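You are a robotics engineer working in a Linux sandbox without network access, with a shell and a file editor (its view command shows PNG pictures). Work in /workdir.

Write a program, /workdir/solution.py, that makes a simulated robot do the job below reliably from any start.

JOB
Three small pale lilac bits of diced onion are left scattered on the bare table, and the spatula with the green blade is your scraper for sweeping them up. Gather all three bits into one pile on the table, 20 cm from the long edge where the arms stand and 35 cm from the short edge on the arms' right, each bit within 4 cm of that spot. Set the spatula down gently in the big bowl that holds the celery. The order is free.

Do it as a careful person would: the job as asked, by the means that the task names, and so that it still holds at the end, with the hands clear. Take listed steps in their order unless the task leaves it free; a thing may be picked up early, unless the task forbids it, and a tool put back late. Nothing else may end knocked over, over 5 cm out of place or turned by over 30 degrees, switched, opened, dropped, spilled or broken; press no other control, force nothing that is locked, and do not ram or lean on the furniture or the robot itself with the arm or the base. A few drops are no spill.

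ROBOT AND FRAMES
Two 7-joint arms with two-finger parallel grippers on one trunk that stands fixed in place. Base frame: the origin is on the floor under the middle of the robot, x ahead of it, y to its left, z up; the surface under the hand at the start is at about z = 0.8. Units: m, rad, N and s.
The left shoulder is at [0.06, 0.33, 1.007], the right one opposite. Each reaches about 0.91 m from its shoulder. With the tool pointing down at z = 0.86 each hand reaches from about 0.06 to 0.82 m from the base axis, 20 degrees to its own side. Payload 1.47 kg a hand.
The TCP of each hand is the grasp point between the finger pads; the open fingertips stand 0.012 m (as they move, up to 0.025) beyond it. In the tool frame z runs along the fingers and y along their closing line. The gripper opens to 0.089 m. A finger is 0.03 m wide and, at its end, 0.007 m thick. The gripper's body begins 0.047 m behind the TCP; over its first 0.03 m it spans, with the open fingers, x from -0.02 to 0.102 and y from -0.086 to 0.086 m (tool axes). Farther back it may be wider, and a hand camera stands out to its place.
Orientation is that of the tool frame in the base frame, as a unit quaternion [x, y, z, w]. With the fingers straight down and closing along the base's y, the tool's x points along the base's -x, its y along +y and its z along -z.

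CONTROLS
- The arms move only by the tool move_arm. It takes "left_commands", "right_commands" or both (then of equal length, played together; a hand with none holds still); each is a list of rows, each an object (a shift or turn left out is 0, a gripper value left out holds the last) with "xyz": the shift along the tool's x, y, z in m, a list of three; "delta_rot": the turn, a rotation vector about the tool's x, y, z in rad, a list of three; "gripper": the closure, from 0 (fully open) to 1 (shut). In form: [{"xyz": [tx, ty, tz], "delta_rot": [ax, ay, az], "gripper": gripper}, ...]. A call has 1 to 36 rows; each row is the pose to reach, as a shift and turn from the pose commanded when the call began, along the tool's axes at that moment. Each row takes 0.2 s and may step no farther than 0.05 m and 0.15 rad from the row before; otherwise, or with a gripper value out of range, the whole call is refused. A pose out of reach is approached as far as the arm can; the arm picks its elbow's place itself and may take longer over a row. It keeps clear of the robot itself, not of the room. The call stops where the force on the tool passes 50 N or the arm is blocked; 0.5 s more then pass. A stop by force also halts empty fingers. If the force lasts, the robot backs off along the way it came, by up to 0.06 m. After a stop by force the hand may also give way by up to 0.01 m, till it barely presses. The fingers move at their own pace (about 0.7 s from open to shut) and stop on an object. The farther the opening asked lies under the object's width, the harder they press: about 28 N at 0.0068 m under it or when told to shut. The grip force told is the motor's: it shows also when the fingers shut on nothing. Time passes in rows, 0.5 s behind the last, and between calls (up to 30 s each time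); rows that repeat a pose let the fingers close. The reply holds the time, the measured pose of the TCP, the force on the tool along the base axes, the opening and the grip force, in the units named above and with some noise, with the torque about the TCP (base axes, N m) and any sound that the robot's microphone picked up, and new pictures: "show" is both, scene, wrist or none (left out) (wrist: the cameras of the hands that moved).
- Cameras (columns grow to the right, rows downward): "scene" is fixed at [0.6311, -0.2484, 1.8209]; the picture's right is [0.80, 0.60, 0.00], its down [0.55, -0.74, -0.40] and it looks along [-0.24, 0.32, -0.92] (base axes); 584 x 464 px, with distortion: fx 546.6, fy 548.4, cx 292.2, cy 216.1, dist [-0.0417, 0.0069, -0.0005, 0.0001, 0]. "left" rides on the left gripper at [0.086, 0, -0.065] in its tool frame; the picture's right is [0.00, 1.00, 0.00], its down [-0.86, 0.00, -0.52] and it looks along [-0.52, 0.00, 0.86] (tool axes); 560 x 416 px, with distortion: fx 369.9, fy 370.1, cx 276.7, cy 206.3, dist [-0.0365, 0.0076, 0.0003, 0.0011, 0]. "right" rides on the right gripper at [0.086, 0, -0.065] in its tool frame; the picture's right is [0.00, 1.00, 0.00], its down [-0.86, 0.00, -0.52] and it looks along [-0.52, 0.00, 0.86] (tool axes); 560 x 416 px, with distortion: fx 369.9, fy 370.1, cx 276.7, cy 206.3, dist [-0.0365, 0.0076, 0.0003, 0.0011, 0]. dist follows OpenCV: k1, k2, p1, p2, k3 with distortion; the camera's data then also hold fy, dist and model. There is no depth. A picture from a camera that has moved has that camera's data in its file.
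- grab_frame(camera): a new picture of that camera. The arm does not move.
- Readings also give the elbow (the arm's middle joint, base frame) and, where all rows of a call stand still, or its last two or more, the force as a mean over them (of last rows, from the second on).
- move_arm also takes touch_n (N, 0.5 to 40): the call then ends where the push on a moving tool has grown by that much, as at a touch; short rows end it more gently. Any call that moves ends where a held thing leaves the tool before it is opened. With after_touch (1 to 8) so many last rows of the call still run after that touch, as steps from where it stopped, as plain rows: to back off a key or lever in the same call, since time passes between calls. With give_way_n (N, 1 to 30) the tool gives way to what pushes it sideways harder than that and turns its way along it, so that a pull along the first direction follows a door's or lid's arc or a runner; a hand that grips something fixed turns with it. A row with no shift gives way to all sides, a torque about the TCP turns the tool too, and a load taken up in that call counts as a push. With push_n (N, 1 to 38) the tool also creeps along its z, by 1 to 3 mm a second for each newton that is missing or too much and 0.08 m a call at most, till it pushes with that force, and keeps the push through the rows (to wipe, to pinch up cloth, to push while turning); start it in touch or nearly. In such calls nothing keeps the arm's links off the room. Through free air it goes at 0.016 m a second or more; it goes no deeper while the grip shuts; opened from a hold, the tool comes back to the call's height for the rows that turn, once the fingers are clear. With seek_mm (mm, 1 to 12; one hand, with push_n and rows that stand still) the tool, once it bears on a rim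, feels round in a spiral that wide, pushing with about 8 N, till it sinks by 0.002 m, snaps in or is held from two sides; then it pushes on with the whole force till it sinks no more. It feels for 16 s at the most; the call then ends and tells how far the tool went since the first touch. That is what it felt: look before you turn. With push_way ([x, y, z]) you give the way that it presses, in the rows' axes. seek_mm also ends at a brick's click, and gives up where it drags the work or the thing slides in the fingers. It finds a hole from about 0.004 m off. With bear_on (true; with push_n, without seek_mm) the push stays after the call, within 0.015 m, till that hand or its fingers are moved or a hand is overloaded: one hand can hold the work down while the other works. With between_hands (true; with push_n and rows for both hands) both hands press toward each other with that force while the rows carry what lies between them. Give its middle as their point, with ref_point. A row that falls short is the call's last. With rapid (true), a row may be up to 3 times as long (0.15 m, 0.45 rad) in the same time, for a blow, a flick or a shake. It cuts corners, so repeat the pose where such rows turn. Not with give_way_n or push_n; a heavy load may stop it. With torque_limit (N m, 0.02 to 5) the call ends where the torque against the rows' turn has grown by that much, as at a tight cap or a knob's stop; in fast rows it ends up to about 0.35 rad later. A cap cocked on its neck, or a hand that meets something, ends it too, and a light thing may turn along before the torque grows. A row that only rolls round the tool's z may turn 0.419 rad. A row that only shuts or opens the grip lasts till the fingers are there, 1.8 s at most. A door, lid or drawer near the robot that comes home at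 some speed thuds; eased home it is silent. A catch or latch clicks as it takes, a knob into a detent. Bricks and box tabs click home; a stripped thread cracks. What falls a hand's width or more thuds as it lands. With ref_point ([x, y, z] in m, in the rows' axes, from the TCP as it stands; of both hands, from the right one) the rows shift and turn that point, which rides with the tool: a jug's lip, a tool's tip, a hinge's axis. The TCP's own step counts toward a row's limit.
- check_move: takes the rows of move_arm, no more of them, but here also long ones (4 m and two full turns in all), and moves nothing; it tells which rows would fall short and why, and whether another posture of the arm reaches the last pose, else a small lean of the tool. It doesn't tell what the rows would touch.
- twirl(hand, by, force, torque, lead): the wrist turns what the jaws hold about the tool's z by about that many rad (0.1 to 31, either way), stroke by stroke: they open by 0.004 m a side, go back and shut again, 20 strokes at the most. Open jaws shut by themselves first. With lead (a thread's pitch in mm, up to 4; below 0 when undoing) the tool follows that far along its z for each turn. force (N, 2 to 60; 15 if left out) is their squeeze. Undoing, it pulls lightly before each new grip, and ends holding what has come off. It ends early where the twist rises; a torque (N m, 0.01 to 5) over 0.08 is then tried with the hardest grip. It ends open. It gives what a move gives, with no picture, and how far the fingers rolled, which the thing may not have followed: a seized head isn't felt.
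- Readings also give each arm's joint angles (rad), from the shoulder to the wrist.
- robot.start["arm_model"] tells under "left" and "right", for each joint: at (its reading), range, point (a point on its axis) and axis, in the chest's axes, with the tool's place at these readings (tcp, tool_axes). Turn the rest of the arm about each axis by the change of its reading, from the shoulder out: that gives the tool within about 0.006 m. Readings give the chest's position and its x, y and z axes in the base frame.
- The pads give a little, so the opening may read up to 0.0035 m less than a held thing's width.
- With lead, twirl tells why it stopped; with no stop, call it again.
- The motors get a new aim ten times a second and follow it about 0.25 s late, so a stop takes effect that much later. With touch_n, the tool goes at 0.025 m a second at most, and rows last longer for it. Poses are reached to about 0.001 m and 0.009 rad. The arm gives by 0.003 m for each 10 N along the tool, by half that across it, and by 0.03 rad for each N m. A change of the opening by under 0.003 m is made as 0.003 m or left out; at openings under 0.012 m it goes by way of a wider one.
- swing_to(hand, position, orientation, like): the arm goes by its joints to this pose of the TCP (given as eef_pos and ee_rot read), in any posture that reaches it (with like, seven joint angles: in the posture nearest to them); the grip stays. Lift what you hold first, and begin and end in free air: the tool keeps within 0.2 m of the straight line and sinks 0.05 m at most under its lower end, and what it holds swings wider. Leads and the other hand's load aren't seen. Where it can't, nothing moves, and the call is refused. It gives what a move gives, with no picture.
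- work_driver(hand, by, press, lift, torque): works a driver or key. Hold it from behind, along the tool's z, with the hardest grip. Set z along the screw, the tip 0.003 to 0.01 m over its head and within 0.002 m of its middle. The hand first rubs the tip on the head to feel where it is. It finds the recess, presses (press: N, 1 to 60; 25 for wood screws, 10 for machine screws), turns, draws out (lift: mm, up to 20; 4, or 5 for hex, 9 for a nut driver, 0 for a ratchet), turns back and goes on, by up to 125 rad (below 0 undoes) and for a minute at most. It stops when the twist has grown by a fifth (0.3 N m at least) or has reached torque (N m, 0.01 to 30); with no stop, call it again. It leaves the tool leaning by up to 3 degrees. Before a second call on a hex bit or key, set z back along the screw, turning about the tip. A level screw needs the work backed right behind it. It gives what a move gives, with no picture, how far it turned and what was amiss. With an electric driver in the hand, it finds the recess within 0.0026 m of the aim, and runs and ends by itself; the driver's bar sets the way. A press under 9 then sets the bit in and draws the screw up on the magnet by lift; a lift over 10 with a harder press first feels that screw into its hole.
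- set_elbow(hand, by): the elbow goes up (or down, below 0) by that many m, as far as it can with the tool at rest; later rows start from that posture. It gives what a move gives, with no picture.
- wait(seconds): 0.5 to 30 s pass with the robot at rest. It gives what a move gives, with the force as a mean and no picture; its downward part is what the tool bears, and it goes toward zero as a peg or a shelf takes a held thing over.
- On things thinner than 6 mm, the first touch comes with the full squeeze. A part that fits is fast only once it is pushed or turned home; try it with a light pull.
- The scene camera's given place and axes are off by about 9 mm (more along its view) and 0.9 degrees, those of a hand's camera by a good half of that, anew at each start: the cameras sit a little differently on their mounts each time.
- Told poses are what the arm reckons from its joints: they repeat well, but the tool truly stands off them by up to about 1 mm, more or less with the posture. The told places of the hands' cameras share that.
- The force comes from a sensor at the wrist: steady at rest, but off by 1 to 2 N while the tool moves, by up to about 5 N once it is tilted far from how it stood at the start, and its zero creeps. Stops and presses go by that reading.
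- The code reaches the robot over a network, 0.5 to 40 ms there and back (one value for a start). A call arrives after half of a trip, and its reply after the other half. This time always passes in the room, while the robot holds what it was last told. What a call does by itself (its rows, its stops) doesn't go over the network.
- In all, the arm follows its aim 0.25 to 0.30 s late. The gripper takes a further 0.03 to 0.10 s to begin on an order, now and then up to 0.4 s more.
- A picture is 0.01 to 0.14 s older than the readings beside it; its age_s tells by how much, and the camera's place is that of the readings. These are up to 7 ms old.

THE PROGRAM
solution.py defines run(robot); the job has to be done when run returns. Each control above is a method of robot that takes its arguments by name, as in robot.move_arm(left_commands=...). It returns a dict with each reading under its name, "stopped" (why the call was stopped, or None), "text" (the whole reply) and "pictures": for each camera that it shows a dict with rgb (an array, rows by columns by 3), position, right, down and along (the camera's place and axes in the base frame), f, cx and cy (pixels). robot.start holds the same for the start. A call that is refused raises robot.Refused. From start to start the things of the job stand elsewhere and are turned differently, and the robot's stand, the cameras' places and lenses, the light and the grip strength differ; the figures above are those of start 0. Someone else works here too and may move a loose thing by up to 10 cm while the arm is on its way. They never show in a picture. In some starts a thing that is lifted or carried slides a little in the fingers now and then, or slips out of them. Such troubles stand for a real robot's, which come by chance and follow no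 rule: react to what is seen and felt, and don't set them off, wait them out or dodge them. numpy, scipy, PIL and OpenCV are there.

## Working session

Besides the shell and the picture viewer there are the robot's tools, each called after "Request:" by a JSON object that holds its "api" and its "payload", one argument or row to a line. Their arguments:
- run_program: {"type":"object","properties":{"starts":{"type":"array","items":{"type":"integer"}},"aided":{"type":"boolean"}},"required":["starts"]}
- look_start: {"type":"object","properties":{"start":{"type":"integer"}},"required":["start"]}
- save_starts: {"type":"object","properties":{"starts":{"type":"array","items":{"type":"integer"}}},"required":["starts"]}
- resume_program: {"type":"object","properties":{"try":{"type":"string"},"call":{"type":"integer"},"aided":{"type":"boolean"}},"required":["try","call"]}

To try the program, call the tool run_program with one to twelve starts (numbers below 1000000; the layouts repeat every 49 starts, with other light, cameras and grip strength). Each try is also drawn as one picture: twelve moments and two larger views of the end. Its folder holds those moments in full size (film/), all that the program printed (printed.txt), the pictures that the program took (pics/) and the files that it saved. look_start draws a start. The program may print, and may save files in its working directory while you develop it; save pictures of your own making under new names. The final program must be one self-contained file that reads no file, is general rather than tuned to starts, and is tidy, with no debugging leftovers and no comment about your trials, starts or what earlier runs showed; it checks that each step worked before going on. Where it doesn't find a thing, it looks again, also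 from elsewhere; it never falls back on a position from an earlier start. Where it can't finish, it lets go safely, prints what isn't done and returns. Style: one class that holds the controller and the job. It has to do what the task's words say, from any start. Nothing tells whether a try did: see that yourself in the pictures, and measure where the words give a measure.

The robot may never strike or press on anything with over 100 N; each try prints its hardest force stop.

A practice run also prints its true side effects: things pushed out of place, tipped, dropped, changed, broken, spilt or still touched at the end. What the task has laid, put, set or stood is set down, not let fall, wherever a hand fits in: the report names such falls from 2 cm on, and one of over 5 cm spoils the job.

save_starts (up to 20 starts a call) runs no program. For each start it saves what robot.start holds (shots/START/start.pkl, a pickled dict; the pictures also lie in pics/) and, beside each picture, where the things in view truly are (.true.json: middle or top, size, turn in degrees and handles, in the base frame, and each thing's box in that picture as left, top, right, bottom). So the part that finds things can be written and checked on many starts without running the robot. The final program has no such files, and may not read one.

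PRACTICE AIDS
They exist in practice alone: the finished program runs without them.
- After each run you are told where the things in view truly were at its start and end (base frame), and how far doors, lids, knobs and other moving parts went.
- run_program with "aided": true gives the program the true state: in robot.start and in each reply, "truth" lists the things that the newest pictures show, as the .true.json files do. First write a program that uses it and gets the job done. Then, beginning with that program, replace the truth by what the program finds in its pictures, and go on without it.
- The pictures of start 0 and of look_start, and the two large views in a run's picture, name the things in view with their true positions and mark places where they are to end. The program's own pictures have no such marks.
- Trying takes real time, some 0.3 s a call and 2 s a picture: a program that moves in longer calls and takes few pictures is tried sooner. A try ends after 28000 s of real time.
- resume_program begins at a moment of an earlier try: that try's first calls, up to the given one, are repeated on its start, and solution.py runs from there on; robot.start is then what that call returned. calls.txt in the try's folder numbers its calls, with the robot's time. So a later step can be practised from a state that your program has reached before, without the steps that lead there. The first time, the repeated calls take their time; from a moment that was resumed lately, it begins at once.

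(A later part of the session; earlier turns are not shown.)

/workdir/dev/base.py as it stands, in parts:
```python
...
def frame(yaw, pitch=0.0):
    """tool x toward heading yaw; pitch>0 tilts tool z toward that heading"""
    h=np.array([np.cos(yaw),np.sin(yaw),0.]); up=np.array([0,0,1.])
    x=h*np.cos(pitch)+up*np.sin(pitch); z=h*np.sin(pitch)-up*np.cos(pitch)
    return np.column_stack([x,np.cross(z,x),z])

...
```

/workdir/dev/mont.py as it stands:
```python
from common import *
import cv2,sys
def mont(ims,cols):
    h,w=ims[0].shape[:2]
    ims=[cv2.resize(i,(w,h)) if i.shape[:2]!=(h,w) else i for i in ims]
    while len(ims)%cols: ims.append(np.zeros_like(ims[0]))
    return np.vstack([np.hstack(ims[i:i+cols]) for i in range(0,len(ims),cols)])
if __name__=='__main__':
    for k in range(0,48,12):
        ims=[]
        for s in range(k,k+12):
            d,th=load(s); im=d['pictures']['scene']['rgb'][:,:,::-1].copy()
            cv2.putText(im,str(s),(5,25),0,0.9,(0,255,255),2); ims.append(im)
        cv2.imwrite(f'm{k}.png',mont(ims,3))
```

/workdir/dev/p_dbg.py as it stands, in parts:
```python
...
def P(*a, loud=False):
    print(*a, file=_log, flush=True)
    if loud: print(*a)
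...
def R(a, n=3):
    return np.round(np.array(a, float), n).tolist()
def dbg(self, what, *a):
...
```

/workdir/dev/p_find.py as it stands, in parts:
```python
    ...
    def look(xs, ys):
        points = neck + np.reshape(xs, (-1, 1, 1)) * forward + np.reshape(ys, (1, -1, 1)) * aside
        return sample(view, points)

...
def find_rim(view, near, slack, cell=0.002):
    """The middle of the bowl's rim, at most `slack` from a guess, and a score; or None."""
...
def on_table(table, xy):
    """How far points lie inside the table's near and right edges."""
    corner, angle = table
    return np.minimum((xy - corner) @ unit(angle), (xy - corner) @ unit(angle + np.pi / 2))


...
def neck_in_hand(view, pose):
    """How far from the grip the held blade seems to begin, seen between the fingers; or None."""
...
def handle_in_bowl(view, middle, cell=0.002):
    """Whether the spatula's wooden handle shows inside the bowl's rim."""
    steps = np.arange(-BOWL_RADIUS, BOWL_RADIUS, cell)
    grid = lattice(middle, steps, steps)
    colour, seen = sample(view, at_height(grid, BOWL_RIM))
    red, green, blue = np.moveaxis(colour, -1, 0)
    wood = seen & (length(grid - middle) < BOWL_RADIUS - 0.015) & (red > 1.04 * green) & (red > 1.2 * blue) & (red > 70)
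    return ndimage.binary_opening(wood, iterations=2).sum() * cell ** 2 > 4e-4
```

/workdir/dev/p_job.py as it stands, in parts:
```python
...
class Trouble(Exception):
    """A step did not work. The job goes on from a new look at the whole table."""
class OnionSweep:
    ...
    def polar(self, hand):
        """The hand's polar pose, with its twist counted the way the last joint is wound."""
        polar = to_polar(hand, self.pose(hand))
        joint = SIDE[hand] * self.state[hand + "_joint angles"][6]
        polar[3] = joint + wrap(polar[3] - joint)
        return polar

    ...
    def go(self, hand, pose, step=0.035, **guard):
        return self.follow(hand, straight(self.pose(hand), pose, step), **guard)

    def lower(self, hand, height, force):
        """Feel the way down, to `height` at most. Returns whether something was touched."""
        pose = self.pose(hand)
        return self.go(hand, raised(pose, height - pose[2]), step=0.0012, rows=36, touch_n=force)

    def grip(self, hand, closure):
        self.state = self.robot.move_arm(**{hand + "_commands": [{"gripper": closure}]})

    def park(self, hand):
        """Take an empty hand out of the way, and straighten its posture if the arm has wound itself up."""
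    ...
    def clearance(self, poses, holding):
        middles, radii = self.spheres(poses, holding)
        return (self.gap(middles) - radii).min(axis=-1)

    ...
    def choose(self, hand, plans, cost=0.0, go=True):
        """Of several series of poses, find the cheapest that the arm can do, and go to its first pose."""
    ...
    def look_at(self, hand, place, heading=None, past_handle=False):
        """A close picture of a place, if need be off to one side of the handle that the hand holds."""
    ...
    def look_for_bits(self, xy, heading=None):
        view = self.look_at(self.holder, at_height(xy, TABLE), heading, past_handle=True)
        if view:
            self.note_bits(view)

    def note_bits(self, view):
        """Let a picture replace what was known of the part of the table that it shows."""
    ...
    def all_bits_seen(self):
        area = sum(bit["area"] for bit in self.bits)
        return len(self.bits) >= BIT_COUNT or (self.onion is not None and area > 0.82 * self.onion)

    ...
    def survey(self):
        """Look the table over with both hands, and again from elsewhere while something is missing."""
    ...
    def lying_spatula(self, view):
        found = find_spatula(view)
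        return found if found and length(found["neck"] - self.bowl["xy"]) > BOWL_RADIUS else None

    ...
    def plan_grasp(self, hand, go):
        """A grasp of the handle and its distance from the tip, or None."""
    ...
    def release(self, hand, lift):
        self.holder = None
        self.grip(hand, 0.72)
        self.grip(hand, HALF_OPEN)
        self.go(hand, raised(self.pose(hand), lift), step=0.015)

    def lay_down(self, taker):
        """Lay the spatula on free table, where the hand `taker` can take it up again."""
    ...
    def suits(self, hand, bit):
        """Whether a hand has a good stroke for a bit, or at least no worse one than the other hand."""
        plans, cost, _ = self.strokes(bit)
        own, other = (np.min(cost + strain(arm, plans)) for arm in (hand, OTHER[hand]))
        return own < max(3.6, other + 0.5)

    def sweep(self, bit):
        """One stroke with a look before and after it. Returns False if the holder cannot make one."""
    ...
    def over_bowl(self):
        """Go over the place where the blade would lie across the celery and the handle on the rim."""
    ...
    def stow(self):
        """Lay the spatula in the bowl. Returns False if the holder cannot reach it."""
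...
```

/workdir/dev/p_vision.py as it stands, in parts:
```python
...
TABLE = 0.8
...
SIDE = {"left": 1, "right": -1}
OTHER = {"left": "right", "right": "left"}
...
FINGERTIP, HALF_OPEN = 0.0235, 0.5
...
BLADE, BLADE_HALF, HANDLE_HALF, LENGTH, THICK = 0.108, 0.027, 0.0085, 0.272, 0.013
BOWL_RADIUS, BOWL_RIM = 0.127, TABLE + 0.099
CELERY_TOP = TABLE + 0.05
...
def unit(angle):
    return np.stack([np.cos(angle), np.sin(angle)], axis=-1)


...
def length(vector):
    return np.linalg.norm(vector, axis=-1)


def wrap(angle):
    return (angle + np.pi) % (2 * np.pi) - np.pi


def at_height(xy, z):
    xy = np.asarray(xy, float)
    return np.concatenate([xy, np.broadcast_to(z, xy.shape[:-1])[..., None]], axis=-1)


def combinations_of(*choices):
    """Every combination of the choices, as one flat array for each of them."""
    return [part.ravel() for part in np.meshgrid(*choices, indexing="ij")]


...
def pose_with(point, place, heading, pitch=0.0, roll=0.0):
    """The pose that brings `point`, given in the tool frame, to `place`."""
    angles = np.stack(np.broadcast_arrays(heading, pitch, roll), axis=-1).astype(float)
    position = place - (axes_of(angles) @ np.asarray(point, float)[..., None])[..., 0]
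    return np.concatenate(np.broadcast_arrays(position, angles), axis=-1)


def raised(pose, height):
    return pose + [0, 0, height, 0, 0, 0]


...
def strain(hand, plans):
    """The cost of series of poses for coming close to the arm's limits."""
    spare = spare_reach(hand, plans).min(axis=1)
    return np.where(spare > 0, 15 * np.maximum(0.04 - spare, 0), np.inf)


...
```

```bash
cd /workdir/dev && wc p_job.py && sed -n 1,420p p_job.py
```

```text
  523  3026 27183 p_job.py


# ---------------------------------------------------------------- the job

class Trouble(Exception):
    """A step did not work. The job goes on from a new look at the whole table."""


class OnionSweep:
    """Drives the two arms through the job."""

    def __init__(self, robot):
        self.robot = robot
        self.state = robot.start
        self.mount = None           # how each hand's camera sits off its told place
        self.table = None
        self.spot = None
        self.bowl = None
        self.room = np.ones(MAP.shape[:2])      # distance from the other things on the table
        self.bits = []
        self.onion = None           # the area of all bits together
        self.spatula = None         # where it lies on the table
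        self.holder = None          # the hand that holds it
        self.tip = np.array([-0.135, 0, 0.02])      # the blade's tip in the holder's tool frame
        self.droop = 0.0            # how far the spatula has turned in the fingers, blade down
        self.stowed = False

    # ------------------------------------------------------------ moving

    def pose(self, hand):
        heading, pitch, roll = Rotation.from_quat(self.state[hand + "_ee_rot"]).as_euler("ZYX")
        return np.array([*self.state[hand + "_eef_pos"], heading, -pitch, wrap(roll - np.pi)])

    def polar(self, hand):
        """The hand's polar pose, with its twist counted the way the last joint is wound."""
        polar = to_polar(hand, self.pose(hand))
        joint = SIDE[hand] * self.state[hand + "_joint angles"][6]
        polar[3] = joint + wrap(polar[3] - joint)
        return polar

    def rows(self, hand, poses):
        now = self.pose(hand)
        shifts = (poses[:, :3] - now[:3]) @ axes_of(now)
        turns = Rotation.from_matrix(axes_of(now).T @ axes_of(poses)).as_rotvec()
        for before, turn in zip(turns, turns[1:]):
            if length(turn - before) > np.pi:
                turn *= 1 - 2 * np.pi / length(turn)
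        return {hand + "_commands": [{"xyz": shift.tolist(), "delta_rot": turn.tolist()}
                                     for shift, turn in zip(shifts, turns)]}

    def follow(self, hand, poses, rows=22, **guard):
        """Go through the poses. Returns whether a touch ended the move."""
        for part in np.array_split(poses, -(-len(poses) // rows)):
            self.state = self.robot.move_arm(**self.rows(hand, part), **guard)
            if self.holder and self.state[self.holder + "_opening"] < HANDLE_HALF:
                self.holder = None
                raise Trouble("the spatula slipped out of the fingers")
            stopped = self.state["stopped"]
            if stopped and guard and "force" in stopped:
                return True
            if stopped or length(self.pose(hand)[:3] - part[-1, :3]) > 0.012:
                raise Trouble(f"the {hand} hand did not get there: {stopped or 'out of reach'}")
        return False

    def go(self, hand, pose, step=0.035, **guard):
        return self.follow(hand, straight(self.pose(hand), pose, step), **guard)

    def lower(self, hand, height, force):
        """Feel the way down, to `height` at most. Returns whether something was touched."""
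        pose = self.pose(hand)
        return self.go(hand, raised(pose, height - pose[2]), step=0.0012, rows=36, touch_n=force)

    def grip(self, hand, closure):
        self.state = self.robot.move_arm(**{hand + "_commands": [{"gripper": closure}]})

    def park(self, hand):
        """Take an empty hand out of the way, and straighten its posture if the arm has wound itself up."""
        side, joints = SIDE[hand], self.state[hand + "_joint angles"]
        place = np.array([0.2, 0.65 * side, 1.15, -0.5 * side, 0.3, 0])
        wound = max(abs(joints[2]), abs(joints[4])) > 1.7 or joints[5] < 0
        there = length(self.pose(hand)[:3] - place[:3]) < 0.02
        if wound or not (there or self.choose(hand, place[None, None]) is not None):
            self.go(hand, raised(self.pose(hand), max(1.12 - self.pose(hand)[2], 0)))
            self.state = self.robot.swing_to(
                hand=hand, position=place[:3].tolist(), like=[-1.3, -0.4, 0, 1.9, 0, 1.6, -1.8],
                orientation=Rotation.from_matrix(axes_of(place)).as_quat().tolist())
            dbg(self, "swing", hand, joints, self.state[hand + "_joint angles"])

    # ------------------------------------------------------------ keeping clear

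    def spheres(self, poses, holding):
        """The middles and radii of spheres that stand for a hand and the spatula in it."""
        spheres = HAND_SPHERES
        if holding:
            along, aside = np.array([(0.005, 1), (0.005, -1), (0.05, 1), (0.05, -1), (0.09, 1), (0.09, -1),
                                     (0.18, 0), (0.225, 0), (LENGTH, 0)]).T
            spheres = np.vstack([spheres, np.column_stack([
                self.tip[0] + along * np.cos(self.droop), BLADE_HALF * aside,
                self.tip[2] - along * np.sin(self.droop), HANDLE_HALF * (aside == 0)])])
        return poses[..., None, :3] + spheres[:, :3] @ np.swapaxes(axes_of(poses), -1, -2), spheres[:, 3]

    def gap(self, points, bowl=True):
        """How far points are from the robot's posts and from what stands on the table."""
        xy, z = points[..., :2], points[..., 2]
        cell = np.clip(np.round((xy - MAP[0, 0]) / MAP_CELL).astype(int), 0, np.array(self.room.shape) - 1)
        gaps = [np.hypot(self.room[cell[..., 0], cell[..., 1]], np.maximum(z - TALL, 0))]
        gaps += [np.hypot(np.maximum(length(xy - post) - radius, 0), np.maximum(z - 1.15, 0))
                 for post, radius in POSTS]
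        if self.bowl:
            beside = length(xy - self.bowl["xy"]) - BOWL_RADIUS + 0.25 * np.maximum(BOWL_RIM - z, 0)
            gaps.append(np.hypot(np.maximum(beside, 0 if bowl else -1), np.maximum(z - BOWL_RIM, 0)))
        return np.min(gaps, axis=0)

    def clearance(self, poses, holding):
        middles, radii = self.spheres(poses, holding)
        return (self.gap(middles) - radii).min(axis=-1)

    def headroom(self, poses, holding):
        middles, radii = self.spheres(poses, holding)
        return (middles[..., 2] - radii - TABLE).min(axis=-1)

    def route(self, hand, goal):
        """Poses that lead up as far as needed, round the shoulder and down to the goal; or None."""
        now, holding = self.pose(hand), hand == self.holder
        ends = np.array([self.polar(hand), to_polar(hand, goal)])
        clear = min(0.03, self.clearance(np.array([now, goal]), holding).min() - 0.001)

        def round_about(start, end, easing):
            def path(share):
                polar = start + share * (end - start)
                ease = easing * np.sin(np.pi / 2 * np.minimum(4 * np.minimum(share, 1 - share), 1))
                return from_polar(hand, polar + ease * [1, 0, 0, 0, 1, 1] * ([0.48, 0, 0, 0, 0.25, 0] - polar))
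            return in_rows(path)

        for level in ends[:, 2].min() + np.arange(0, 0.3, 0.015):
            start, end = ends + np.maximum(level - ends[:, 2:3], 0) * [0, 0, 1, 0, 0, 0]
            for easing in (0, 0.5, 1):
                across = round_about(start, end, easing)
                poses = np.vstack([straight(now, from_polar(hand, start)), across,
                                   straight(across[-1], goal)])
                if (self.clearance(poses, holding).min() > clear and spare_reach(hand, across).min() > -0.015
                        and self.headroom(across, holding).min() > 0.018):
                    return poses
        return None

    def in_reach(self, hand, poses):
        some = poses[np.unique(np.linspace(0, len(poses) - 1, 30).round().astype(int))]
        return "fall short" not in self.robot.check_move(**self.rows(hand, some))["text"]

    def choose(self, hand, plans, cost=0.0, go=True):
        """Of several series of poses, find the cheapest that the arm can do, and go to its first pose."""
        twist = to_polar(hand, plans[:, 0])[:, 3]
        cost = cost + strain(hand, plans) + 0.15 * np.abs(twist - self.polar(hand)[3])
        for _ in range(min(len(plans), 16)):
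            best = cost.argmin()
            if np.isinf(cost[best]):
                break
            route = self.route(hand, plans[best, 0])
            if route is not None and self.in_reach(hand, np.vstack([route, plans[best, 1:]])):
                if go:
                    self.follow(hand, route)
                return best
            cost = cost + 0.3 * (np.abs(twist - twist[best]) < 0.15)
            cost[best] = np.inf
        return None

    # ------------------------------------------------------------ looking

    def look(self, hand):
        picture = self.robot.grab_frame(camera=hand)["pictures"][hand]
        view = dict(make_view(picture, self.state[hand + "_opening"], hand == self.holder), hand=hand)
        if hand == self.holder:
            self.check_grip(view)
        return remount(view, self.mount[hand]) if self.mount else view

    def in_sight(self, eye, place):
        """Whether nothing stands between the eye and a place."""
        line = place + np.linspace(0.1, 0.7, 9)[:, None] * (eye[..., None, :] - place)
        return self.gap(line).min(axis=-1) > 0.012

    def look_at(self, hand, place, heading=None, past_handle=False):
        """A close picture of a place, if need be off to one side of the handle that the hand holds."""
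        turn, pitch, aside, height = combinations_of(
            np.radians(np.arange(0, 360, 15)), np.radians([20, 33, 46, 58]), [-0.42, 0.42] if past_handle else [0],
            [0.22, 0.25, 0.28, 0.33])
        rays = axes_of(np.column_stack([turn, pitch, 0 * turn])) @ (np.outer(aside, [0, 1, 0]) + SIGHT)[..., None]
        eyes = place + rays[..., 0] * height[:, None] / rays[:, 2]
        poses = pose_with(CAMERA, eyes, turn, pitch)
        cost = 2 * height + np.abs(pitch - 0.55) + length(poses[:, :2] - self.pose(hand)[:2])
        if heading is not None:
            cost += 0.4 * np.abs(wrap(turn - heading))
        holding = hand == self.holder
        fits = ((self.clearance(poses, holding) > 0.025) & (self.headroom(poses, holding) > 0.025)
                & self.in_sight(eyes, place))
        return None if self.choose(hand, poses[:, None], np.where(fits, cost, np.inf)) is None else self.look(hand)

    def look_for_bits(self, xy, heading=None):
        view = self.look_at(self.holder, at_height(xy, TABLE), heading, past_handle=True)
        if view:
            self.note_bits(view)

    def note_bits(self, view):
        """Let a picture replace what was known of the part of the table that it shows."""
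        def shown(bit, margin):
            return sees(view, bit["xy"], margin)[0] and self.in_sight(view["position"], at_height(bit["xy"], TABLE))

        def on_spatula(bit):
            if self.holder or not self.spatula:
                return False
            ends = self.spatula["neck"] + np.outer([0.03, BLADE - 0.025], unit(self.spatula["angle"]))
            return segment_distance(bit["xy"], *ends) < BLADE_HALF

        found = [bit for bit in find_bits(view)
                 if on_table(self.table, bit["xy"]) > 0 and shown(bit, 0.005) and not on_spatula(bit)
                 and min(length(bit["xy"] - shoulder[:2]) for shoulder in SHOULDER.values()) < 0.8]
        kept = [dict(bit, fresh=False) for bit in self.bits if not shown(bit, 0.025)]
        self.bits = kept + [dict(bit, fresh=bool(self.holder)) for bit in found
                            if all(length(bit["points"][::4, None] - old["points"]).min() > 0.001 for old in kept)]
        if len(self.bits) == BIT_COUNT:
            self.onion = sum(bit["area"] for bit in self.bits)

    def all_bits_seen(self):
        area = sum(bit["area"] for bit in self.bits)
        return len(self.bits) >= BIT_COUNT or (self.onion is not None and area > 0.82 * self.onion)

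    def strays(self):
        """The bits that are not yet in the pile, the nearest first."""
        return sorted((bit for bit in self.bits if length(bit["points"] - self.spot).max() > 0.031),
                      key=lambda bit: length(bit["xy"] - self.spot))

    def survey(self):
        """Look the table over with both hands, and again from elsewhere while something is missing."""
        views = []
        for shift in ((0, 0, 0), (0.03, 0.1, -0.06), (-0.04, -0.1, 0.05)):
            for hand in ("right", "left"):
                self.park(OTHER[hand])
                self.grip(hand, 0.0)
                for xy in SURVEY[hand]:
                    pose = pose_with(CAMERA, at_height(xy, 1.25) + shift, -SIDE[hand] * np.pi / 2, 0.49)
                    if self.choose(hand, pose[None, None]) is not None:
                        views.append(self.look(hand))
            if self.mount is None:
                first = [dict(make_view(self.robot.start["pictures"][hand], 0.089, False), hand=hand) for hand in SIDE]
                self.mount = mount_errors(first + views)
                views = [remount(view, self.mount[view["hand"]]) for view in views]
            self.take_stock(views)
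            if self.table and self.bowl and self.all_bits_seen() and (self.spatula or self.stowed):
                return
        for name, thing in (("table's edges", self.table), ("bowl", self.bowl), ("onion", self.bits),
                            ("spatula", self.spatula or self.stowed)):
            if not thing:
                raise Trouble(f"the {name} could not be found")

    def take_stock(self, views):
        def best(finds):
            return max(filter(None, finds), key=lambda find: find["score"], default=None)

        self.table = self.table or find_table(views)
        self.bowl = best(find_bowl(view) for view in views) or self.bowl
        if not self.table or not self.bowl:
            return
        corner, angle = self.table
        self.spot = corner + SPOT[0] * unit(angle) + SPOT[1] * unit(angle + np.pi / 2)
        others = standing_things(views, self.table) & (length(MAP - self.bowl["xy"]) > BOWL_RADIUS + 0.07)
        if others.any():
            self.room = MAP_CELL * ndimage.distance_transform_edt(~others)
        self.spatula = best(self.lying_spatula(view) for view in views)
        self.bits = []
        for view in views:
            self.note_bits(view)
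        dbg(self, "stock", views)

    def lying_spatula(self, view):
        found = find_spatula(view)
        return found if found and length(found["neck"] - self.bowl["xy"]) > BOWL_RADIUS else None

    # ------------------------------------------------------------ the spatula

    def plan_grasp(self, hand, go):
        """A grasp of the handle and its distance from the tip, or None."""
        reach, skew = combinations_of([0.135, 0.15, 0.165, 0.18], np.radians([0, -7, 7, -14, 14, -21, 21]))
        neck, angle = self.spatula["neck"], self.spatula["angle"]
        places = neck + (BLADE - reach)[:, None] * unit(angle)
        grasps = pose_with([0, 0, FINGERTIP], at_height(places, TABLE), angle + np.pi + skew)
        cost = 10 * (reach - 0.135) + 8 * np.abs(skew)
        for bit in self.bits:
            cost += 2 * (length(places - bit["xy"]) < 0.05)
        cost[self.clearance(grasps, False) < 0.004] = np.inf
        best = self.choose(hand, np.stack([raised(grasps, 0.045), grasps], axis=1), cost, go)
        return None if best is None else (grasps[best], reach[best])

    def pick(self, hand):
        """Take the spatula by its handle, close to the blade. Returns False if it is out of reach."""
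        self.park(OTHER[hand])
        self.grip(hand, HALF_OPEN)
        for _ in range(5):
            before, plan = self.spatula, self.plan_grasp(hand, go=False)
            if plan is None:
                return False
            view = self.look_at(hand, at_height(before["neck"] + 0.03 * unit(before["angle"]), TABLE), plan[0][3])
            self.spatula = view and self.lying_spatula(view)
            dbg(self, "hover", hand, plan)
            if not self.spatula:
                raise Trouble("the spatula is no longer where it was")
            if length(self.spatula["neck"] - before["neck"]) < 0.015:
                break
        plan = self.plan_grasp(hand, go=True)
        if plan is None:
            return False
        grasp, reach = plan
        self.go(hand, raised(grasp, 0.025))
        if not self.lower(hand, grasp[2] - 0.006, 4) or self.pose(hand)[2] > grasp[2] + 0.004:
            raise Trouble("the fingers did not come down beside the handle")
        self.go(hand, raised(self.pose(hand), 0.002))
        self.grip(hand, 1.0)
        opening, height = self.state[hand + "_opening"], self.pose(hand)[2]
        if abs(opening - 2 * HANDLE_HALF) > 0.004:
            self.grip(hand, HALF_OPEN)
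            raise Trouble("the fingers did not close on the handle")
        self.holder, self.spatula = hand, None
        self.tip, self.droop = np.array([-reach, 0, height - TABLE - 0.006]), 0.0
        self.look(hand)
        self.go(hand, raised(self.pose(hand), 0.03))
        return True

    def check_grip(self, view):
        """Follow the spatula if it has slid a little along the fingers."""
        neck = neck_in_hand(view, self.pose(self.holder), 0.0)
        dbg(self, "neck", neck)

    def release(self, hand, lift):
        self.holder = None
        self.grip(hand, 0.72)
        self.grip(hand, HALF_OPEN)
        self.go(hand, raised(self.pose(hand), lift), step=0.015)

    def lay_down(self, taker):
        """Lay the spatula on free table, where the hand `taker` can take it up again."""
        hand = self.holder
        x, y, heading = combinations_of(np.arange(0.26, 0.6, 0.03), np.arange(-0.21, 0.3, 0.03),
                                        np.radians(np.arange(0, 360, 20)))
        places = np.column_stack([x, y])
        poses = pose_with([0, 0, FINGERTIP], at_height(places, TABLE), heading)
        tips, ends = (places + (self.tip[0] + along) * unit(heading) for along in (0, LENGTH))
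        room = np.min([segment_distance(xy, tips, ends) - 0.05 for xy in [self.spot] + [bit["xy"] for bit in self.bits]]
                      + [on_table(self.table, tips) - 0.03, on_table(self.table, ends) - 0.03,
                         self.clearance(poses, True) - 0.02], axis=0)
        cost = (length(places - self.pose(hand)[:2]) + 20 * np.maximum(0.04 - room, 0)
                + 3 * (spare_reach(taker, raised(poses, 0.045)) < 0.03))
        best = self.choose(hand, np.stack([raised(poses, 0.06), poses], axis=1), np.where(room > 0, cost, np.inf))
        if best is None:
            raise Trouble("there is no room to lay the spatula down")
        for _ in range(4):
            if not self.lower(hand, poses[best, 2] - 0.004, 4) or self.pose(hand)[2] < poses[best, 2] + 0.006:
                break
        self.spatula = {"neck": tips[best] + BLADE * unit(heading[best]), "angle": heading[best] + np.pi}
        self.release(hand, 0.06)

    # ------------------------------------------------------------ sweeping

    def strokes(self, bit):
        """Ways to sweep a bit toward the spot: their poses, their costs and where they leave it.

        Drawing the blade after its handle holds the bit best, so such strokes may be longer.
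        """
        way = self.spot - bit["xy"]
        veer, push, slope, behind = combinations_of(
            np.radians([0, -10, 10, -20, 20, -32, 32, -45, 45, -65, 65, -90, 90]), [0, 1],
            np.radians([36, 42, 48, 55, 62, 69]), [0.008, 0.014, 0.022])
        ahead = unit(bearing(way) + veer)
        travel = np.maximum(length(way) * np.cos(veer), min(0.07, 0.7 * length(way)))
        travel /= np.ceil(travel / np.where(push, 0.15, 0.26))
        starts = bit["xy"] - ahead * (((bit["xy"] - bit["points"]) @ ahead.T).max(axis=0) + behind)[:, None]
        goals = bit["xy"] + ahead * travel[:, None]
        heap = sum(other["area"] for other in self.bits if other is bit or length(other["xy"] - self.spot) < 0.025)
        ends = goals - ahead * 0.9 * np.sqrt(heap)
        track = starts[:, None] + np.linspace(0, 1, 7)[:, None] * (ends - starts)[:, None]
        heading = bearing(ahead) + np.pi * push
        poses = pose_with(self.tip, at_height(track, TABLE), heading[:, None], slope[:, None] - self.droop)
        plans = np.concatenate([raised(poses[:, :1], 0.025), poses, raised(poses[:, -1:], 0.025)], axis=1)
        clear = self.clearance(plans, True).min(axis=1)
        cost = ((veer != 0) + 2.5 * np.abs(veer) + 0.7 * push + 2 * np.abs(slope - np.where(push, 0.78, 0.96))
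                + 40 * (0.022 - behind) + 30 * np.maximum(0.03 - clear, 0))
        edge = BLADE_HALF * unit(heading + np.pi / 2)
        for other in self.bits:
            if other is not bit:
                cost += 2 * (segment_distance(other["xy"], starts - edge, starts + edge) < 0.015)
        fits = (clear > 0.006) & (on_table(self.table, starts) > -0.002) & (on_table(self.table, goals) > 0.02)
        return plans, np.where(fits, cost, np.inf), goals

    def suits(self, hand, bit):
        """Whether a hand has a good stroke for a bit, or at least no worse one than the other hand."""
        plans, cost, _ = self.strokes(bit)
        own, other = (np.min(cost + strain(arm, plans)) for arm in (hand, OTHER[hand]))
        return own < max(3.6, other + 0.5)

    def sweep(self, bit):
        """One stroke with a look before and after it. Returns False if the holder cannot make one."""
        hand = self.holder
        plans, cost, goals = self.strokes(bit)
        best = self.choose(hand, plans, cost, go=bit["fresh"])
        if best is None:
            return False
        if not bit["fresh"]:
            bit["fresh"] = True
            self.look_for_bits(bit["xy"], plans[best, 0, 3])
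            return True
        start, end = plans[best, 1], plans[best, -2]
        touched = self.lower(hand, start[2] - 0.012, 1.5)
        error = self.pose(hand)[2] - start[2]
        dbg(self, "stroke", bit, plans[best], cost[best], touched, error)
        self.tip[2] += error / np.cos(start[4])
        self.droop = (self.tip[2] - 0.02) / -self.tip[0]
        if not touched or abs(error) > 0.004:
            self.go(hand, raised(self.pose(hand), 0.025))
            return True
        self.bits = [other for other in self.bits if other is not bit]
        error += 0.0006
        self.go(hand, raised(start, error))
        if self.go(hand, raised(end, error), step=0.005, rows=20, touch_n=8):
```

```bash
cd /workdir/dev && sed -n 421,900p p_job.py; cat p_dbg.py mk.sh lg.sh sv.py
```

```text
            dbg(self, "caught", self.state["text"])
            self.go(hand, raised(self.pose(hand), 0.025))
            raise Trouble("the blade caught on something")
        dbg(self, "end", raised(end, error))
        back = raised(end + 0.012 * (start - end) / length((start - end)[:3]), error + 0.002)
        self.follow(hand, np.array([back, raised(back, 0.01), raised(back, 0.025)]))
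        for share in (0, 0.5, 1):
            self.look_for_bits(goals[best] + share * (bit["xy"] - goals[best]))
            dbg(self, "bits", goals[best], start, end)
            if self.all_bits_seen():
                break
        return True

    # ------------------------------------------------------------ the bowl

    def over_bowl(self):
        """Go over the place where the blade would lie across the celery and the handle on the rim."""
        middle = self.bowl["xy"]
        heading, roll, steeper, past = combinations_of(
            np.radians(np.arange(0, 360, 7.5)), np.radians(np.arange(-42, 43, 7)), np.radians([0, 3, 6]), [0.06, 0.07])
        rest = CELERY_TOP + 0.003 + BLADE_HALF * np.abs(np.sin(roll))
        slope = np.arctan2(BOWL_RIM + THICK / 2 - rest, BOWL_RADIUS) + steeper
        tips = at_height(middle - past[:, None] * unit(heading), rest - past * np.tan(slope))
        poses = pose_with(self.tip, tips, heading, slope - self.droop, roll)
        middles, radii = self.spheres(poses, False)
        crossing = np.abs(np.sin(heading - self.bowl["stalk"]))
        cost = 2 * np.abs(roll) + 6 * steeper + 2 * (1 - crossing) + 10 * (0.07 - past)
        fits = (crossing > 0.5) & ((self.gap(middles, bowl=False) - radii).min(axis=1) > 0.004)
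        plans = np.stack([raised(poses, BOWL_RIM + 0.02 - tips[:, 2].min()), poses], axis=1)
        return plans, np.where(fits, cost, np.inf)

    def stow(self):
        """Lay the spatula in the bowl. Returns False if the holder cannot reach it."""
        hand = self.holder
        if self.choose(hand, *self.over_bowl(), go=False) is None:
            return False
        view = self.look_at(hand, at_height(self.bowl["xy"], BOWL_RIM))
        rim = view and find_rim(view, self.bowl["xy"], 0.11)
        dbg(self, "rim", rim and (rim["xy"] - self.bowl["xy"]).round(3), rim and rim["score"])
        if not rim:
            raise Trouble("the bowl is no longer where it was")
        self.bowl["xy"] = rim["xy"]
        plans, cost = self.over_bowl()
        best = self.choose(hand, plans, cost)
        if best is None:
            return False
        dbg(self, "bowl", plans[best, 1], cost[best], None)
        pose = plans[best, 1]
        self.go(hand, raised(pose, 0.03), step=0.012)
        touched = self.lower(hand, pose[2] - 0.02, 1.5)
        dbg(self, "rest", touched, self.pose(hand)[2] - pose[2])
        if not touched:
            raise Trouble("the spatula met nothing in the bowl")
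        self.release(hand, 0.08)
        self.stowed = True
        self.look(hand)
        return True

    # ------------------------------------------------------------ the whole job

    def work(self):
        self.survey()
        hand = "left" if all(self.suits("left", bit) for bit in self.strays()) else "right"
        handovers = 0
        for _ in range(60):
            if self.stowed:
                return
            if self.holder and abs(self.droop) > 0.3:
                hand = self.holder
                dbg(self, "reseat", self.droop)
                self.lay_down(hand)
            if not self.holder and not (self.pick(hand) or self.pick(OTHER[hand])):
                raise Trouble("neither hand can reach the spatula")
            strays = self.strays()
            mine = [bit for bit in strays if handovers > 1 or self.suits(self.holder, bit)]
            if any(self.sweep(bit) for bit in mine) if strays else self.stow():
                handovers = 0
            elif handovers < 4:
                hand, handovers = OTHER[self.holder], handovers + 1
                dbg(self, "handover")
                self.lay_down(hand)
            else:
                raise Trouble("neither hand can go on")
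            if not self.all_bits_seen():
                raise Trouble("a bit is not where it should be")

    def run(self):
        for _ in range(6):
            try:
                if self.holder:
                    self.lay_down(self.holder)
                self.work()
                break
            except (Trouble, self.robot.Refused) as trouble:
                print("Starting over:", trouble)
                dbg(self, "trouble")
        for hand in SIDE:
            self.park(hand)
        dbg(self, "done")


def run(robot):
    OnionSweep(robot).run()


import pickle
_log = open('log.txt', 'w')
def P(*a, loud=False):
    print(*a, file=_log, flush=True)
    if loud: print(*a)
_shots = []
_look = OnionSweep.look
def _look2(self, hand):
    grab = self.robot.grab_frame
    got = {}
    class Proxy:
        def __getattr__(_, k): return getattr(robot, k)
        def grab_frame(_, **k):
            got.update(grab(**k)); return got
    robot = self.robot; self.robot = Proxy()
    try:
        v = _look(self, hand)
    finally:
        self.robot = robot
    _shots.append((str(self.state['clock']), hand, v, {'pose': self.pose(hand), 'holder': self.holder, 'truth': got.get('truth'), 'tip': self.tip.copy(), 'droop': self.droop}))
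    return v
OnionSweep.look = _look2
_reach = OnionSweep.in_reach
def _reach2(self, hand, poses):
    some = poses[np.unique(np.linspace(0, len(poses) - 1, 30).round().astype(int))]
    t = self.robot.check_move(**self.rows(hand, some))["text"]
    if "fall short" in t:
        P('  reject', hand, np.round(to_polar(hand, poses[-1]), 2).tolist(), t[28:150].replace('\n', ' '))
    return "fall short" not in t
OnionSweep.in_reach = _reach2
_follow = OnionSweep.follow
def _follow2(self, hand, poses, *a, **k):
    try:
        return _follow(self, hand, poses, *a, **k)
    finally:
        if len(poses) > 5 and not k: P('    q', hand, R(self.polar(hand), 2), R(self.state[hand + '_joint angles'], 1), R(self.state[hand + '_elbow'], 2))
OnionSweep.follow = _follow2
def R(a, n=3):
    return np.round(np.array(a, float), n).tolist()
def dbg(self, what, *a):
    t = 't%.0f' % self.state['clock']
    bits = [(R(b['xy']), round(b['area'] * 1e6)) for b in self.bits]
    if what == 'stock':
        P(t, 'stock corner', R(self.table[0]), R(self.table[1]), 'bowl', R(self.bowl['xy']), 'spat', self.spatula and (R(self.spatula['neck']), round(np.degrees(self.spatula['angle'])), R(self.spatula['score'], 2)), bits)
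    elif what == 'hover':
        P(t, 'hover', a[0], a[1][1], self.spatula and (R(self.spatula['neck']), round(np.degrees(self.spatula['angle'])), R(self.spatula['score'], 2)))
    elif what == 'neck':
        P(t, 'neck', a[0] and R(a[0], 4), 'tip', R(self.tip, 4), 'open', self.state[self.holder + '_opening'])
    elif what == 'stroke':
        bit, plan, cost, touched, error = a
        d = plan[-2, :2] - plan[1, :2]
        P(t, 'stroke', self.holder, R(bit['xy']), 'len %.2f rel %d slope %d cost %.1f' % (length(d), np.degrees(wrap(plan[0, 3] - bearing(d))), np.degrees(plan[0, 4]), cost), touched, 'err %.4f' % error)
    elif what == 'end':
        p = self.pose(self.holder)
        P(t, 'end', R(p[:3] - a[0][:3], 4), R(wrap(p[3:] - a[0][3:]), 4), self.state[self.holder + '_contact_force'])
    elif what == 'bits':
        P(t, 'bits', bits)
        d = a[2][:2] - a[1][:2]
        P(t, 'RES', 'push' if d @ unit(a[1][3]) < 0 else 'pull', round(np.degrees(a[1][4] + self.droop)), 'len %.2f miss %.3f' % (length(d), min(length(b['points'] - a[0]).min() for b in self.bits) if self.bits else 9), self.all_bits_seen())
    elif what == 'bowl':
        P(t, 'bowl', R(np.degrees(a[0][3:]), 0), R(a[1], 2), a[2] and (R(a[2]['xy'] - self.bowl['xy']), R(a[2]['score'], 2)))
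    elif what in ('done', 'trouble'):
        pickle.dump(_shots, open('shots.pkl', 'wb'))
        P(t, what, len(_shots), bits if what == 'done' else self.state['text'][:0])
        if what == 'done': print('ok' if self.stowed else 'NOT STOWED', 'spot', R(self.spot), 'shots', len(_shots))
    else:
        P(t, what, *a)
cd /workdir/dev && cat p_vision.py p_find.py p_job.py p_dbg.py > ../solution.py && python3 -c "exec(open('../solution.py').read())"
for r in "$@"; do echo "== $r"; grep -v -e '    q' -e ' end ' /workdir/runs/$r/log.txt | sed -E 's/, /,/g; s/ tip \[([^,]*),0.0,/ tip [\1,/; s/ open .*//; s/ cost / c/; s/stroke //' | awk '/reject/{n++; if(n>1) next} !/reject/{n=0} / neck /{k=$3; if(k==last) next; last=k; printf "  [%s neck %s]",$1,$3; next} / bits /{next} {print substr($0,1,170)}'; done
import sys,pickle,cv2,glob
from mont import mont
ims=[]
for a in sys.argv[2:]:
    r,idx=a.split(':')
    sh=pickle.load(open(f'/workdir/runs/{r}/shots.pkl','rb'))
    for i in eval('['+idx+']'):
        tag,c,p,l=sh[i]
        im=p['rgb'][:,:,::-1].copy(); cv2.putText(im,f'{r} {i} {c} {tag}',(5,20),0,0.6,(0,255,255),1); ims.append(im)
m=mont(ims,int(sys.argv[1])); k=min(1,1500/m.shape[1])
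cv2.imwrite('v.png',cv2.resize(m,None,fx=k,fy=k,interpolation=cv2.INTER_AREA))
```

```bash
cd /workdir/dev && cp p_job.py p_job_v1.py && python3 - <<'EOF'
import re
s = open('p_job.py').read()

def sub(old, new, count=1):
    global s
    assert s.count(old) >= 1, old
    if count == 1: assert s.count(old) == 1, old
    s = s.replace(old, new)

def between(start, end, new):
    global s
    i = s.index(start); j = s.index(end, i)
    s = s[:i] + new + s[j:]

sub('''        self.tip = np.array([-0.135, 0, 0.02])      # the blade's tip in the holder's tool frame
        self.droop = 0.0            # how far the spatula has turned in the fingers, blade down
        self.stowed = False
''', '''        self.reach = REACHES[0]     # from the grip to the blade's tip
        self.neck = None            # where the blade began in the picture when it was taken up
        self.droop = 0.0            # how far it has turned in the fingers since, blade down
        self.loose = False          # whether it has to be taken anew
        self.stowed = False
        self.searches = 0           # how often the table was searched for a missing bit
''')
sub('''    def spheres(self, poses, holding):''', '''    def along_spatula(self, distance):
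        """The point of the held spatula that far from the blade's tip, in the tool frame."""
        arm = np.asarray(distance - self.reach)[..., None]
        return arm * [np.cos(self.droop), 0, -np.sin(self.droop)] + [0, 0, BLADE_LEVEL]

    def spheres(self, poses, holding):''')
sub('''            spheres = np.vstack([spheres, np.column_stack([
                self.tip[0] + along * np.cos(self.droop), BLADE_HALF * aside,
                self.tip[2] - along * np.sin(self.droop), HANDLE_HALF * (aside == 0)])])
''', '''            middles = self.along_spatula(along) + np.outer(aside, [0, BLADE_HALF, 0])
            spheres = np.vstack([spheres, np.column_stack([middles, HANDLE_HALF * (aside == 0)])])
''')
sub('''        cost = cost + strain(hand, plans) + 0.15 * np.abs(twist - self.polar(hand)[3])
''', '''        cost = cost + strain(hand, plans) + 0.15 * np.abs(twist - self.polar(hand)[3])
        if hand == self.holder:
            cost += 8 * np.maximum(0.1 - on_table(self.table, plans[..., :2]).min(axis=1), 0)
''')
sub('''        self.spatula = best(self.lying_spatula(view) for view in views)
''', '''        self.spatula = best(self.lying_spatula(view) for view in views)
        self.stowed = not self.spatula and any(handle_in_bowl(view, self.bowl["xy"]) for view in views)
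''')
between('    def plan_grasp(', '    def release(', '''    def plan_grasp(self, hand, go):
        """A grasp of the handle and its distance from the tip, or None."""
        reach, skew = combinations_of(REACHES, np.radians([0, -7, 7, -14, 14, -21, 21]))
        neck, angle = self.spatula["neck"], self.spatula["angle"]
        places = neck + (BLADE - reach)[:, None] * unit(angle)
        grasps = pose_with([0, 0, FINGERTIP], at_height(places, TABLE), angle + np.pi + skew)
        cost = 40 * (reach - REACHES[0]) + 8 * np.abs(skew)
        for bit in self.bits:
            cost += 3 * (length(places - bit["xy"]) < 0.045)
        cost[self.clearance(grasps, False) < 0.004] = np.inf
        best = self.choose(hand, np.stack([raised(grasps, 0.045), grasps], axis=1), cost, go)
        return None if best is None else (grasps[best], reach[best])

    def pick(self, hand):
        """Take the spatula by its handle, close to the blade. Returns False if it is out of reach."""
        self.park(OTHER[hand])
        self.grip(hand, HALF_OPEN)
        for _ in range(6):
            before, plan = self.spatula, self.plan_grasp(hand, go=False)
            if plan is None:
                return False
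            view = self.look_at(hand, at_height(before["neck"] + 0.03 * unit(before["angle"]), TABLE), plan[0][3])
            self.spatula = view and self.lying_spatula(view)
            dbg(self, "hover", hand, plan)
            if not self.spatula:
                raise Trouble("the spatula is no longer where it was")
            steady = length(self.spatula["neck"] - before["neck"]) < 0.015
            plan = steady and self.plan_grasp(hand, go=True)
            if plan and self.take_up(hand, *plan):
                for along in (0.05, -0.08):
                    if not self.all_bits_seen():
                        self.look_for_bits(before["neck"] + along * unit(before["angle"]))
                return True
        raise Trouble("the fingers did not get hold of the spatula")

    def take_up(self, hand, grasp, reach):
        """Close the fingers on the handle and lift it. Returns False, with the hand up, if it is not there."""
        self.go(hand, raised(grasp, 0.025))
        if self.lower(hand, grasp[2] - 0.006, 4) and self.pose(hand)[2] < grasp[2] + 0.004:
            self.go(hand, raised(self.pose(hand), 0.002))
            self.grip(hand, 1.0)
            neck = neck_in_hand(self.look(hand), self.pose(hand))
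            makeshift = reach > REACHES[1] or abs(wrap(grasp[3] + np.pi - self.spatula["angle"])) > 0.15
            dbg(self, "closed", self.state[hand + "_opening"], reach, neck, makeshift)
            if (abs(self.state[hand + "_opening"] - 2 * HANDLE_HALF) < 0.004
                    and (makeshift if neck is None else abs(neck + NECK_SEEN - reach) < 0.008)):
                self.holder, self.spatula = hand, None
                self.reach, self.neck, self.droop, self.loose = reach, neck, 0.0, makeshift
                self.go(hand, raised(self.pose(hand), 0.03))
                return True
        dbg(self, "missed", self.pose(hand)[2] - grasp[2])
        self.release(hand, 0.06)
        return False

    def check_grip(self, view):
        """Follow the spatula as it turns in the fingers: its blade then seems to begin closer by."""
        neck = neck_in_hand(view, self.pose(self.holder))
        if neck is None or self.neck is None:
            self.loose = True
        elif abs(self.neck - neck) > 0.003:
            self.droop = 16 * (self.neck - neck)
            self.loose |= abs(self.droop) > 0.15
        dbg(self, "neck", neck)

''')
sub('''        tips, ends = (places + (self.tip[0] + along) * unit(heading) for along in (0, LENGTH))''',
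    '''        tips, ends = (places + (along - self.reach) * unit(heading) for along in (0, LENGTH))''')
sub('''        poses = pose_with(self.tip, at_height(track, TABLE), heading[:, None], slope[:, None] - self.droop)''',
    '''        poses = pose_with(self.along_spatula(0), at_height(track, TABLE), heading[:, None], slope[:, None] - self.droop)''')
sub('''        poses = pose_with(self.tip, tips, heading, slope - self.droop, roll)''',
    '''        poses = pose_with(self.along_spatula(0), tips, heading, slope - self.droop, roll)''')
sub('''        self.tip[2] += error / np.cos(start[4])
        self.droop = (self.tip[2] - 0.02) / -self.tip[0]
        if not touched or abs(error) > 0.004:
            self.go(hand, raised(self.pose(hand), 0.025))
            return True
''', '''        if not touched or abs(error) > 0.007:
            self.loose, bit["fresh"] = True, False
            self.go(hand, raised(self.pose(hand), 0.025))
            return True
''')
between('    def stow(self):', 'def run(robot):', '''    def stow(self):
        """Lay the spatula in the bowl, if its grip is still sound. Returns False if it is out of reach."""
        hand = self.holder
        if self.choose(hand, *self.over_bowl(), go=False) is None:
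            return False
        view = self.look_at(hand, at_height(self.bowl["xy"], BOWL_RIM))
        rim = view and find_rim(view, self.bowl["xy"], 0.11)
        dbg(self, "rim", rim and (rim["xy"] - self.bowl["xy"]).round(3), rim and rim["score"])
        if not rim:
            raise Trouble("the bowl is no longer where it was")
        self.bowl["xy"] = rim["xy"]
        if self.loose:
            return True
        plans, cost = self.over_bowl()
        best = self.choose(hand, plans, cost)
        if best is None:
            return False
        dbg(self, "bowl", plans[best, 1], cost[best], None)
        pose = plans[best, 1]
        touched = (self.go(hand, raised(pose, 0.03), step=0.005, touch_n=4)
                   or self.lower(hand, pose[2] - 0.02, 1.5))
        dbg(self, "rest", touched, self.pose(hand)[2] - pose[2])
        if not touched or self.pose(hand)[2] > pose[2] + 0.02:
            self.go(hand, plans[best, 0])
            raise Trouble("the spatula did not come to rest in the bowl")
        self.release(hand, 0.08)
        view = self.look_at(hand, at_height(self.bowl["xy"], BOWL_RIM))
        self.stowed = bool(view) and handle_in_bowl(view, self.bowl["xy"])
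        if not self.stowed:
            raise Trouble("the spatula does not show in the bowl")
        return True

    # ------------------------------------------------------------ the whole job

    def work(self):
        self.survey()
        hand = "left" if all(self.suits("left", bit) for bit in self.strays()) else "right"
        handovers = 0
        for _ in range(60):
            if self.stowed:
                return
            if not self.holder:
                if not (self.pick(hand) or self.pick(OTHER[hand])):
                    raise Trouble("neither hand can reach the spatula")
                continue
            strays = self.strays()
            mine = [bit for bit in strays if handovers > 1 or self.suits(self.holder, bit)]
            if self.loose:
                dbg(self, "reseat", self.droop)
                hand = self.holder
                self.lay_down(hand)
            elif not strays and not self.all_bits_seen() and self.searches < 2:
                self.searches += 1
                raise Trouble("a bit is missing")
            elif any(self.sweep(bit) for bit in mine) if strays else self.stow():
                handovers = 0
            elif handovers < 4:
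                hand, handovers = OTHER[self.holder], handovers + 1
                dbg(self, "handover")
                self.lay_down(hand)
            else:
                raise Trouble("neither hand can go on")
        raise Trouble("the work is not getting on")

    def check_pile(self):
        for hand in ("right", "left"):
            self.park(OTHER[hand])
            view = self.look_at(hand, at_height(self.spot, TABLE))
            if view:
                self.note_bits(view)
                if self.all_bits_seen():
                    return

    def attempt(self, step, *arguments):
        """Run a step. Returns whether it went without trouble."""
        try:
            step(*arguments)
            return True
        except (Trouble, self.robot.Refused) as trouble:
            print("Trouble:", trouble)
            dbg(self, "trouble", trouble)
            return False

    def run(self):
        for _ in range(10):
            if self.attempt(self.work) or self.stowed:
                break
            if self.holder:
                self.attempt(self.lay_down, self.holder)
        if self.spot is not None:
            self.attempt(self.check_pile)
        for hand in SIDE:
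            self.attempt(self.park, hand)
        if self.strays():
            print("Not done: not every bit lies at the spot.")
        if not self.all_bits_seen():
            print("Not done: not all three bits could be found.")
        if not self.stowed:
            print("Not done: the spatula is not in the bowl.")
        dbg(self, "done")


''')
open('p_job.py', 'w').write(s)
EOF
sed -i 's/^BOWL_RADIUS, BOWL_RIM/REACHES = [0.133, 0.143, 0.16, 0.18]    # where the handle may be taken, measured from the tip\nNECK_SEEN = 0.113               # from the tip to where the green seems to begin in the hand\nBLADE_LEVEL = 0.02              # the held blade'"'"'s place along the fingers\nBOWL_RADIUS, BOWL_RIM/' p_vision.py
sed -i 's/cell \*\* 2 > 4e-4$/cell ** 2 > 2e-4/' p_find.py
grep -n "self.tip" p_job.py p_dbg.py; grep -h -e " neck " -e " rest " ../runs/017*/log.txt | grep -e rest; ls ../runs | tail -12; cat t10.py
```

```text
p_dbg.py:22:    _shots.append((str(self.state['clock']), hand, v, {'pose': self.pose(hand), 'holder': self.holder, 'truth': got.get('truth'), 'tip': self.tip.copy(), 'droop': self.droop}))
p_dbg.py:50:        P(t, 'neck', a[0] and R(a[0], 4), 'tip', R(self.tip, 4), 'open', self.state[self.holder + '_opening'])
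t447 rest True 0.008008681112311233
t384 rest True 0.0067105431224733225
t512 rest True 0.020248739865483256
t278 rest True -0.001365602647480313
t312 rest True -0.008662874952652277
t299 rest True -0.0011019182634480762
015_start7
016_start6
017_start1
017_start3
017_start5
017_start6
017_start8
017_start9
018_start1
018_start2
018_start5
018_start8
import pickle,sys,glob
exec(open('p_vision.py').read().replace('XXX','')); exec(open('p_find.py').read().replace("return ndimage.binary_opening(wood, iterations=2).sum() * cell ** 2 > 4e-4","return ndimage.binary_opening(wood, iterations=2).sum() * cell ** 2"))
for f in sorted(glob.glob('../runs/01[78]_*/shots.pkl')):
    sh=pickle.load(open(f,'rb')); b=max(filter(None,(find_bowl(s[2]) for s in sh[6:9])),key=lambda q:q['score'])
    print(f[8:18],[round(handle_in_bowl(s[2],b['xy'])*1e6) for s in sh[:10]+sh[-1:]],end='; ')
```

```bash
cd /workdir/dev && cat > ed.py <<'EOF'
class F:
    def __init__(s, name): s.name = name; s.s = open(name).read()
    def sub(s, old, new):
        assert s.s.count(old) == 1, (s.s.count(old), old)
        s.s = s.s.replace(old, new); open(s.name, 'w').write(s.s)
    def between(s, start, end, new):
        i = s.s.index(start); j = s.s.index(end, i)
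        s.s = s.s[:i] + new + s.s[j:]; open(s.name, 'w').write(s.s)
EOF
python3 - <<'EOF'
from ed import F
f = F('p_job.py')
f.sub('''        self.stowed = not self.spatula and any(handle_in_bowl(view, self.bowl["xy"]) for view in views)
''', '')
f.sub('''        dbg(self, "stock", views)
''', '''        if self.bits and not self.strays() and not self.spatula:
            self.stowed = any(handle_in_bowl(view, self.bowl["xy"]) for view in views)
        dbg(self, "stock", views)
''')
f.sub('''        dbg(self, "missed", self.pose(hand)[2] - grasp[2])
        self.release(hand, 0.06)
''', '''            self.grip(hand, HALF_OPEN)
        dbg(self, "missed", self.pose(hand)[2] - grasp[2])
        self.go(hand, raised(self.pose(hand), 0.06))
''')
f.sub('''        elif abs(self.neck - neck) > 0.003:
            self.droop = 16 * (self.neck - neck)
''', '''        else:
            self.droop = 16 * (self.neck - neck) if abs(self.neck - neck) > 0.003 else 0.0
''')
f.sub('''    def work(self):
        self.survey()
''', '''    def work(self):
        if self.holder:
            self.lay_down(self.holder)
        self.survey()
''')
f.sub('''            if self.attempt(self.work) or self.stowed:
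                break
            if self.holder:
                self.attempt(self.lay_down, self.holder)
        if self.spot is not None:
''', '''            if self.attempt(self.work):
                break
        if self.holder:
            self.attempt(self.lay_down, self.holder)
        if self.spot is not None:
''')
d = F('p_dbg.py')
d.sub("'tip': self.tip.copy()", "'tip': self.along_spatula(0)")
d.sub("'tip', R(self.tip, 4), 'open'", "'droop', R(self.droop, 2), 'open'")
d.sub("P(t, what, len(_shots), bits if what == 'done' else self.state['text'][:0])", "P(t, what, len(_shots), bits if what == 'done' else a[0])")
d.sub("        P(t, what, *a)", "        P(t, what, *[round(float(x), 4) if isinstance(x, float) else x for x in a])")
EOF
sh mk.sh
```

```text
(no output)
```

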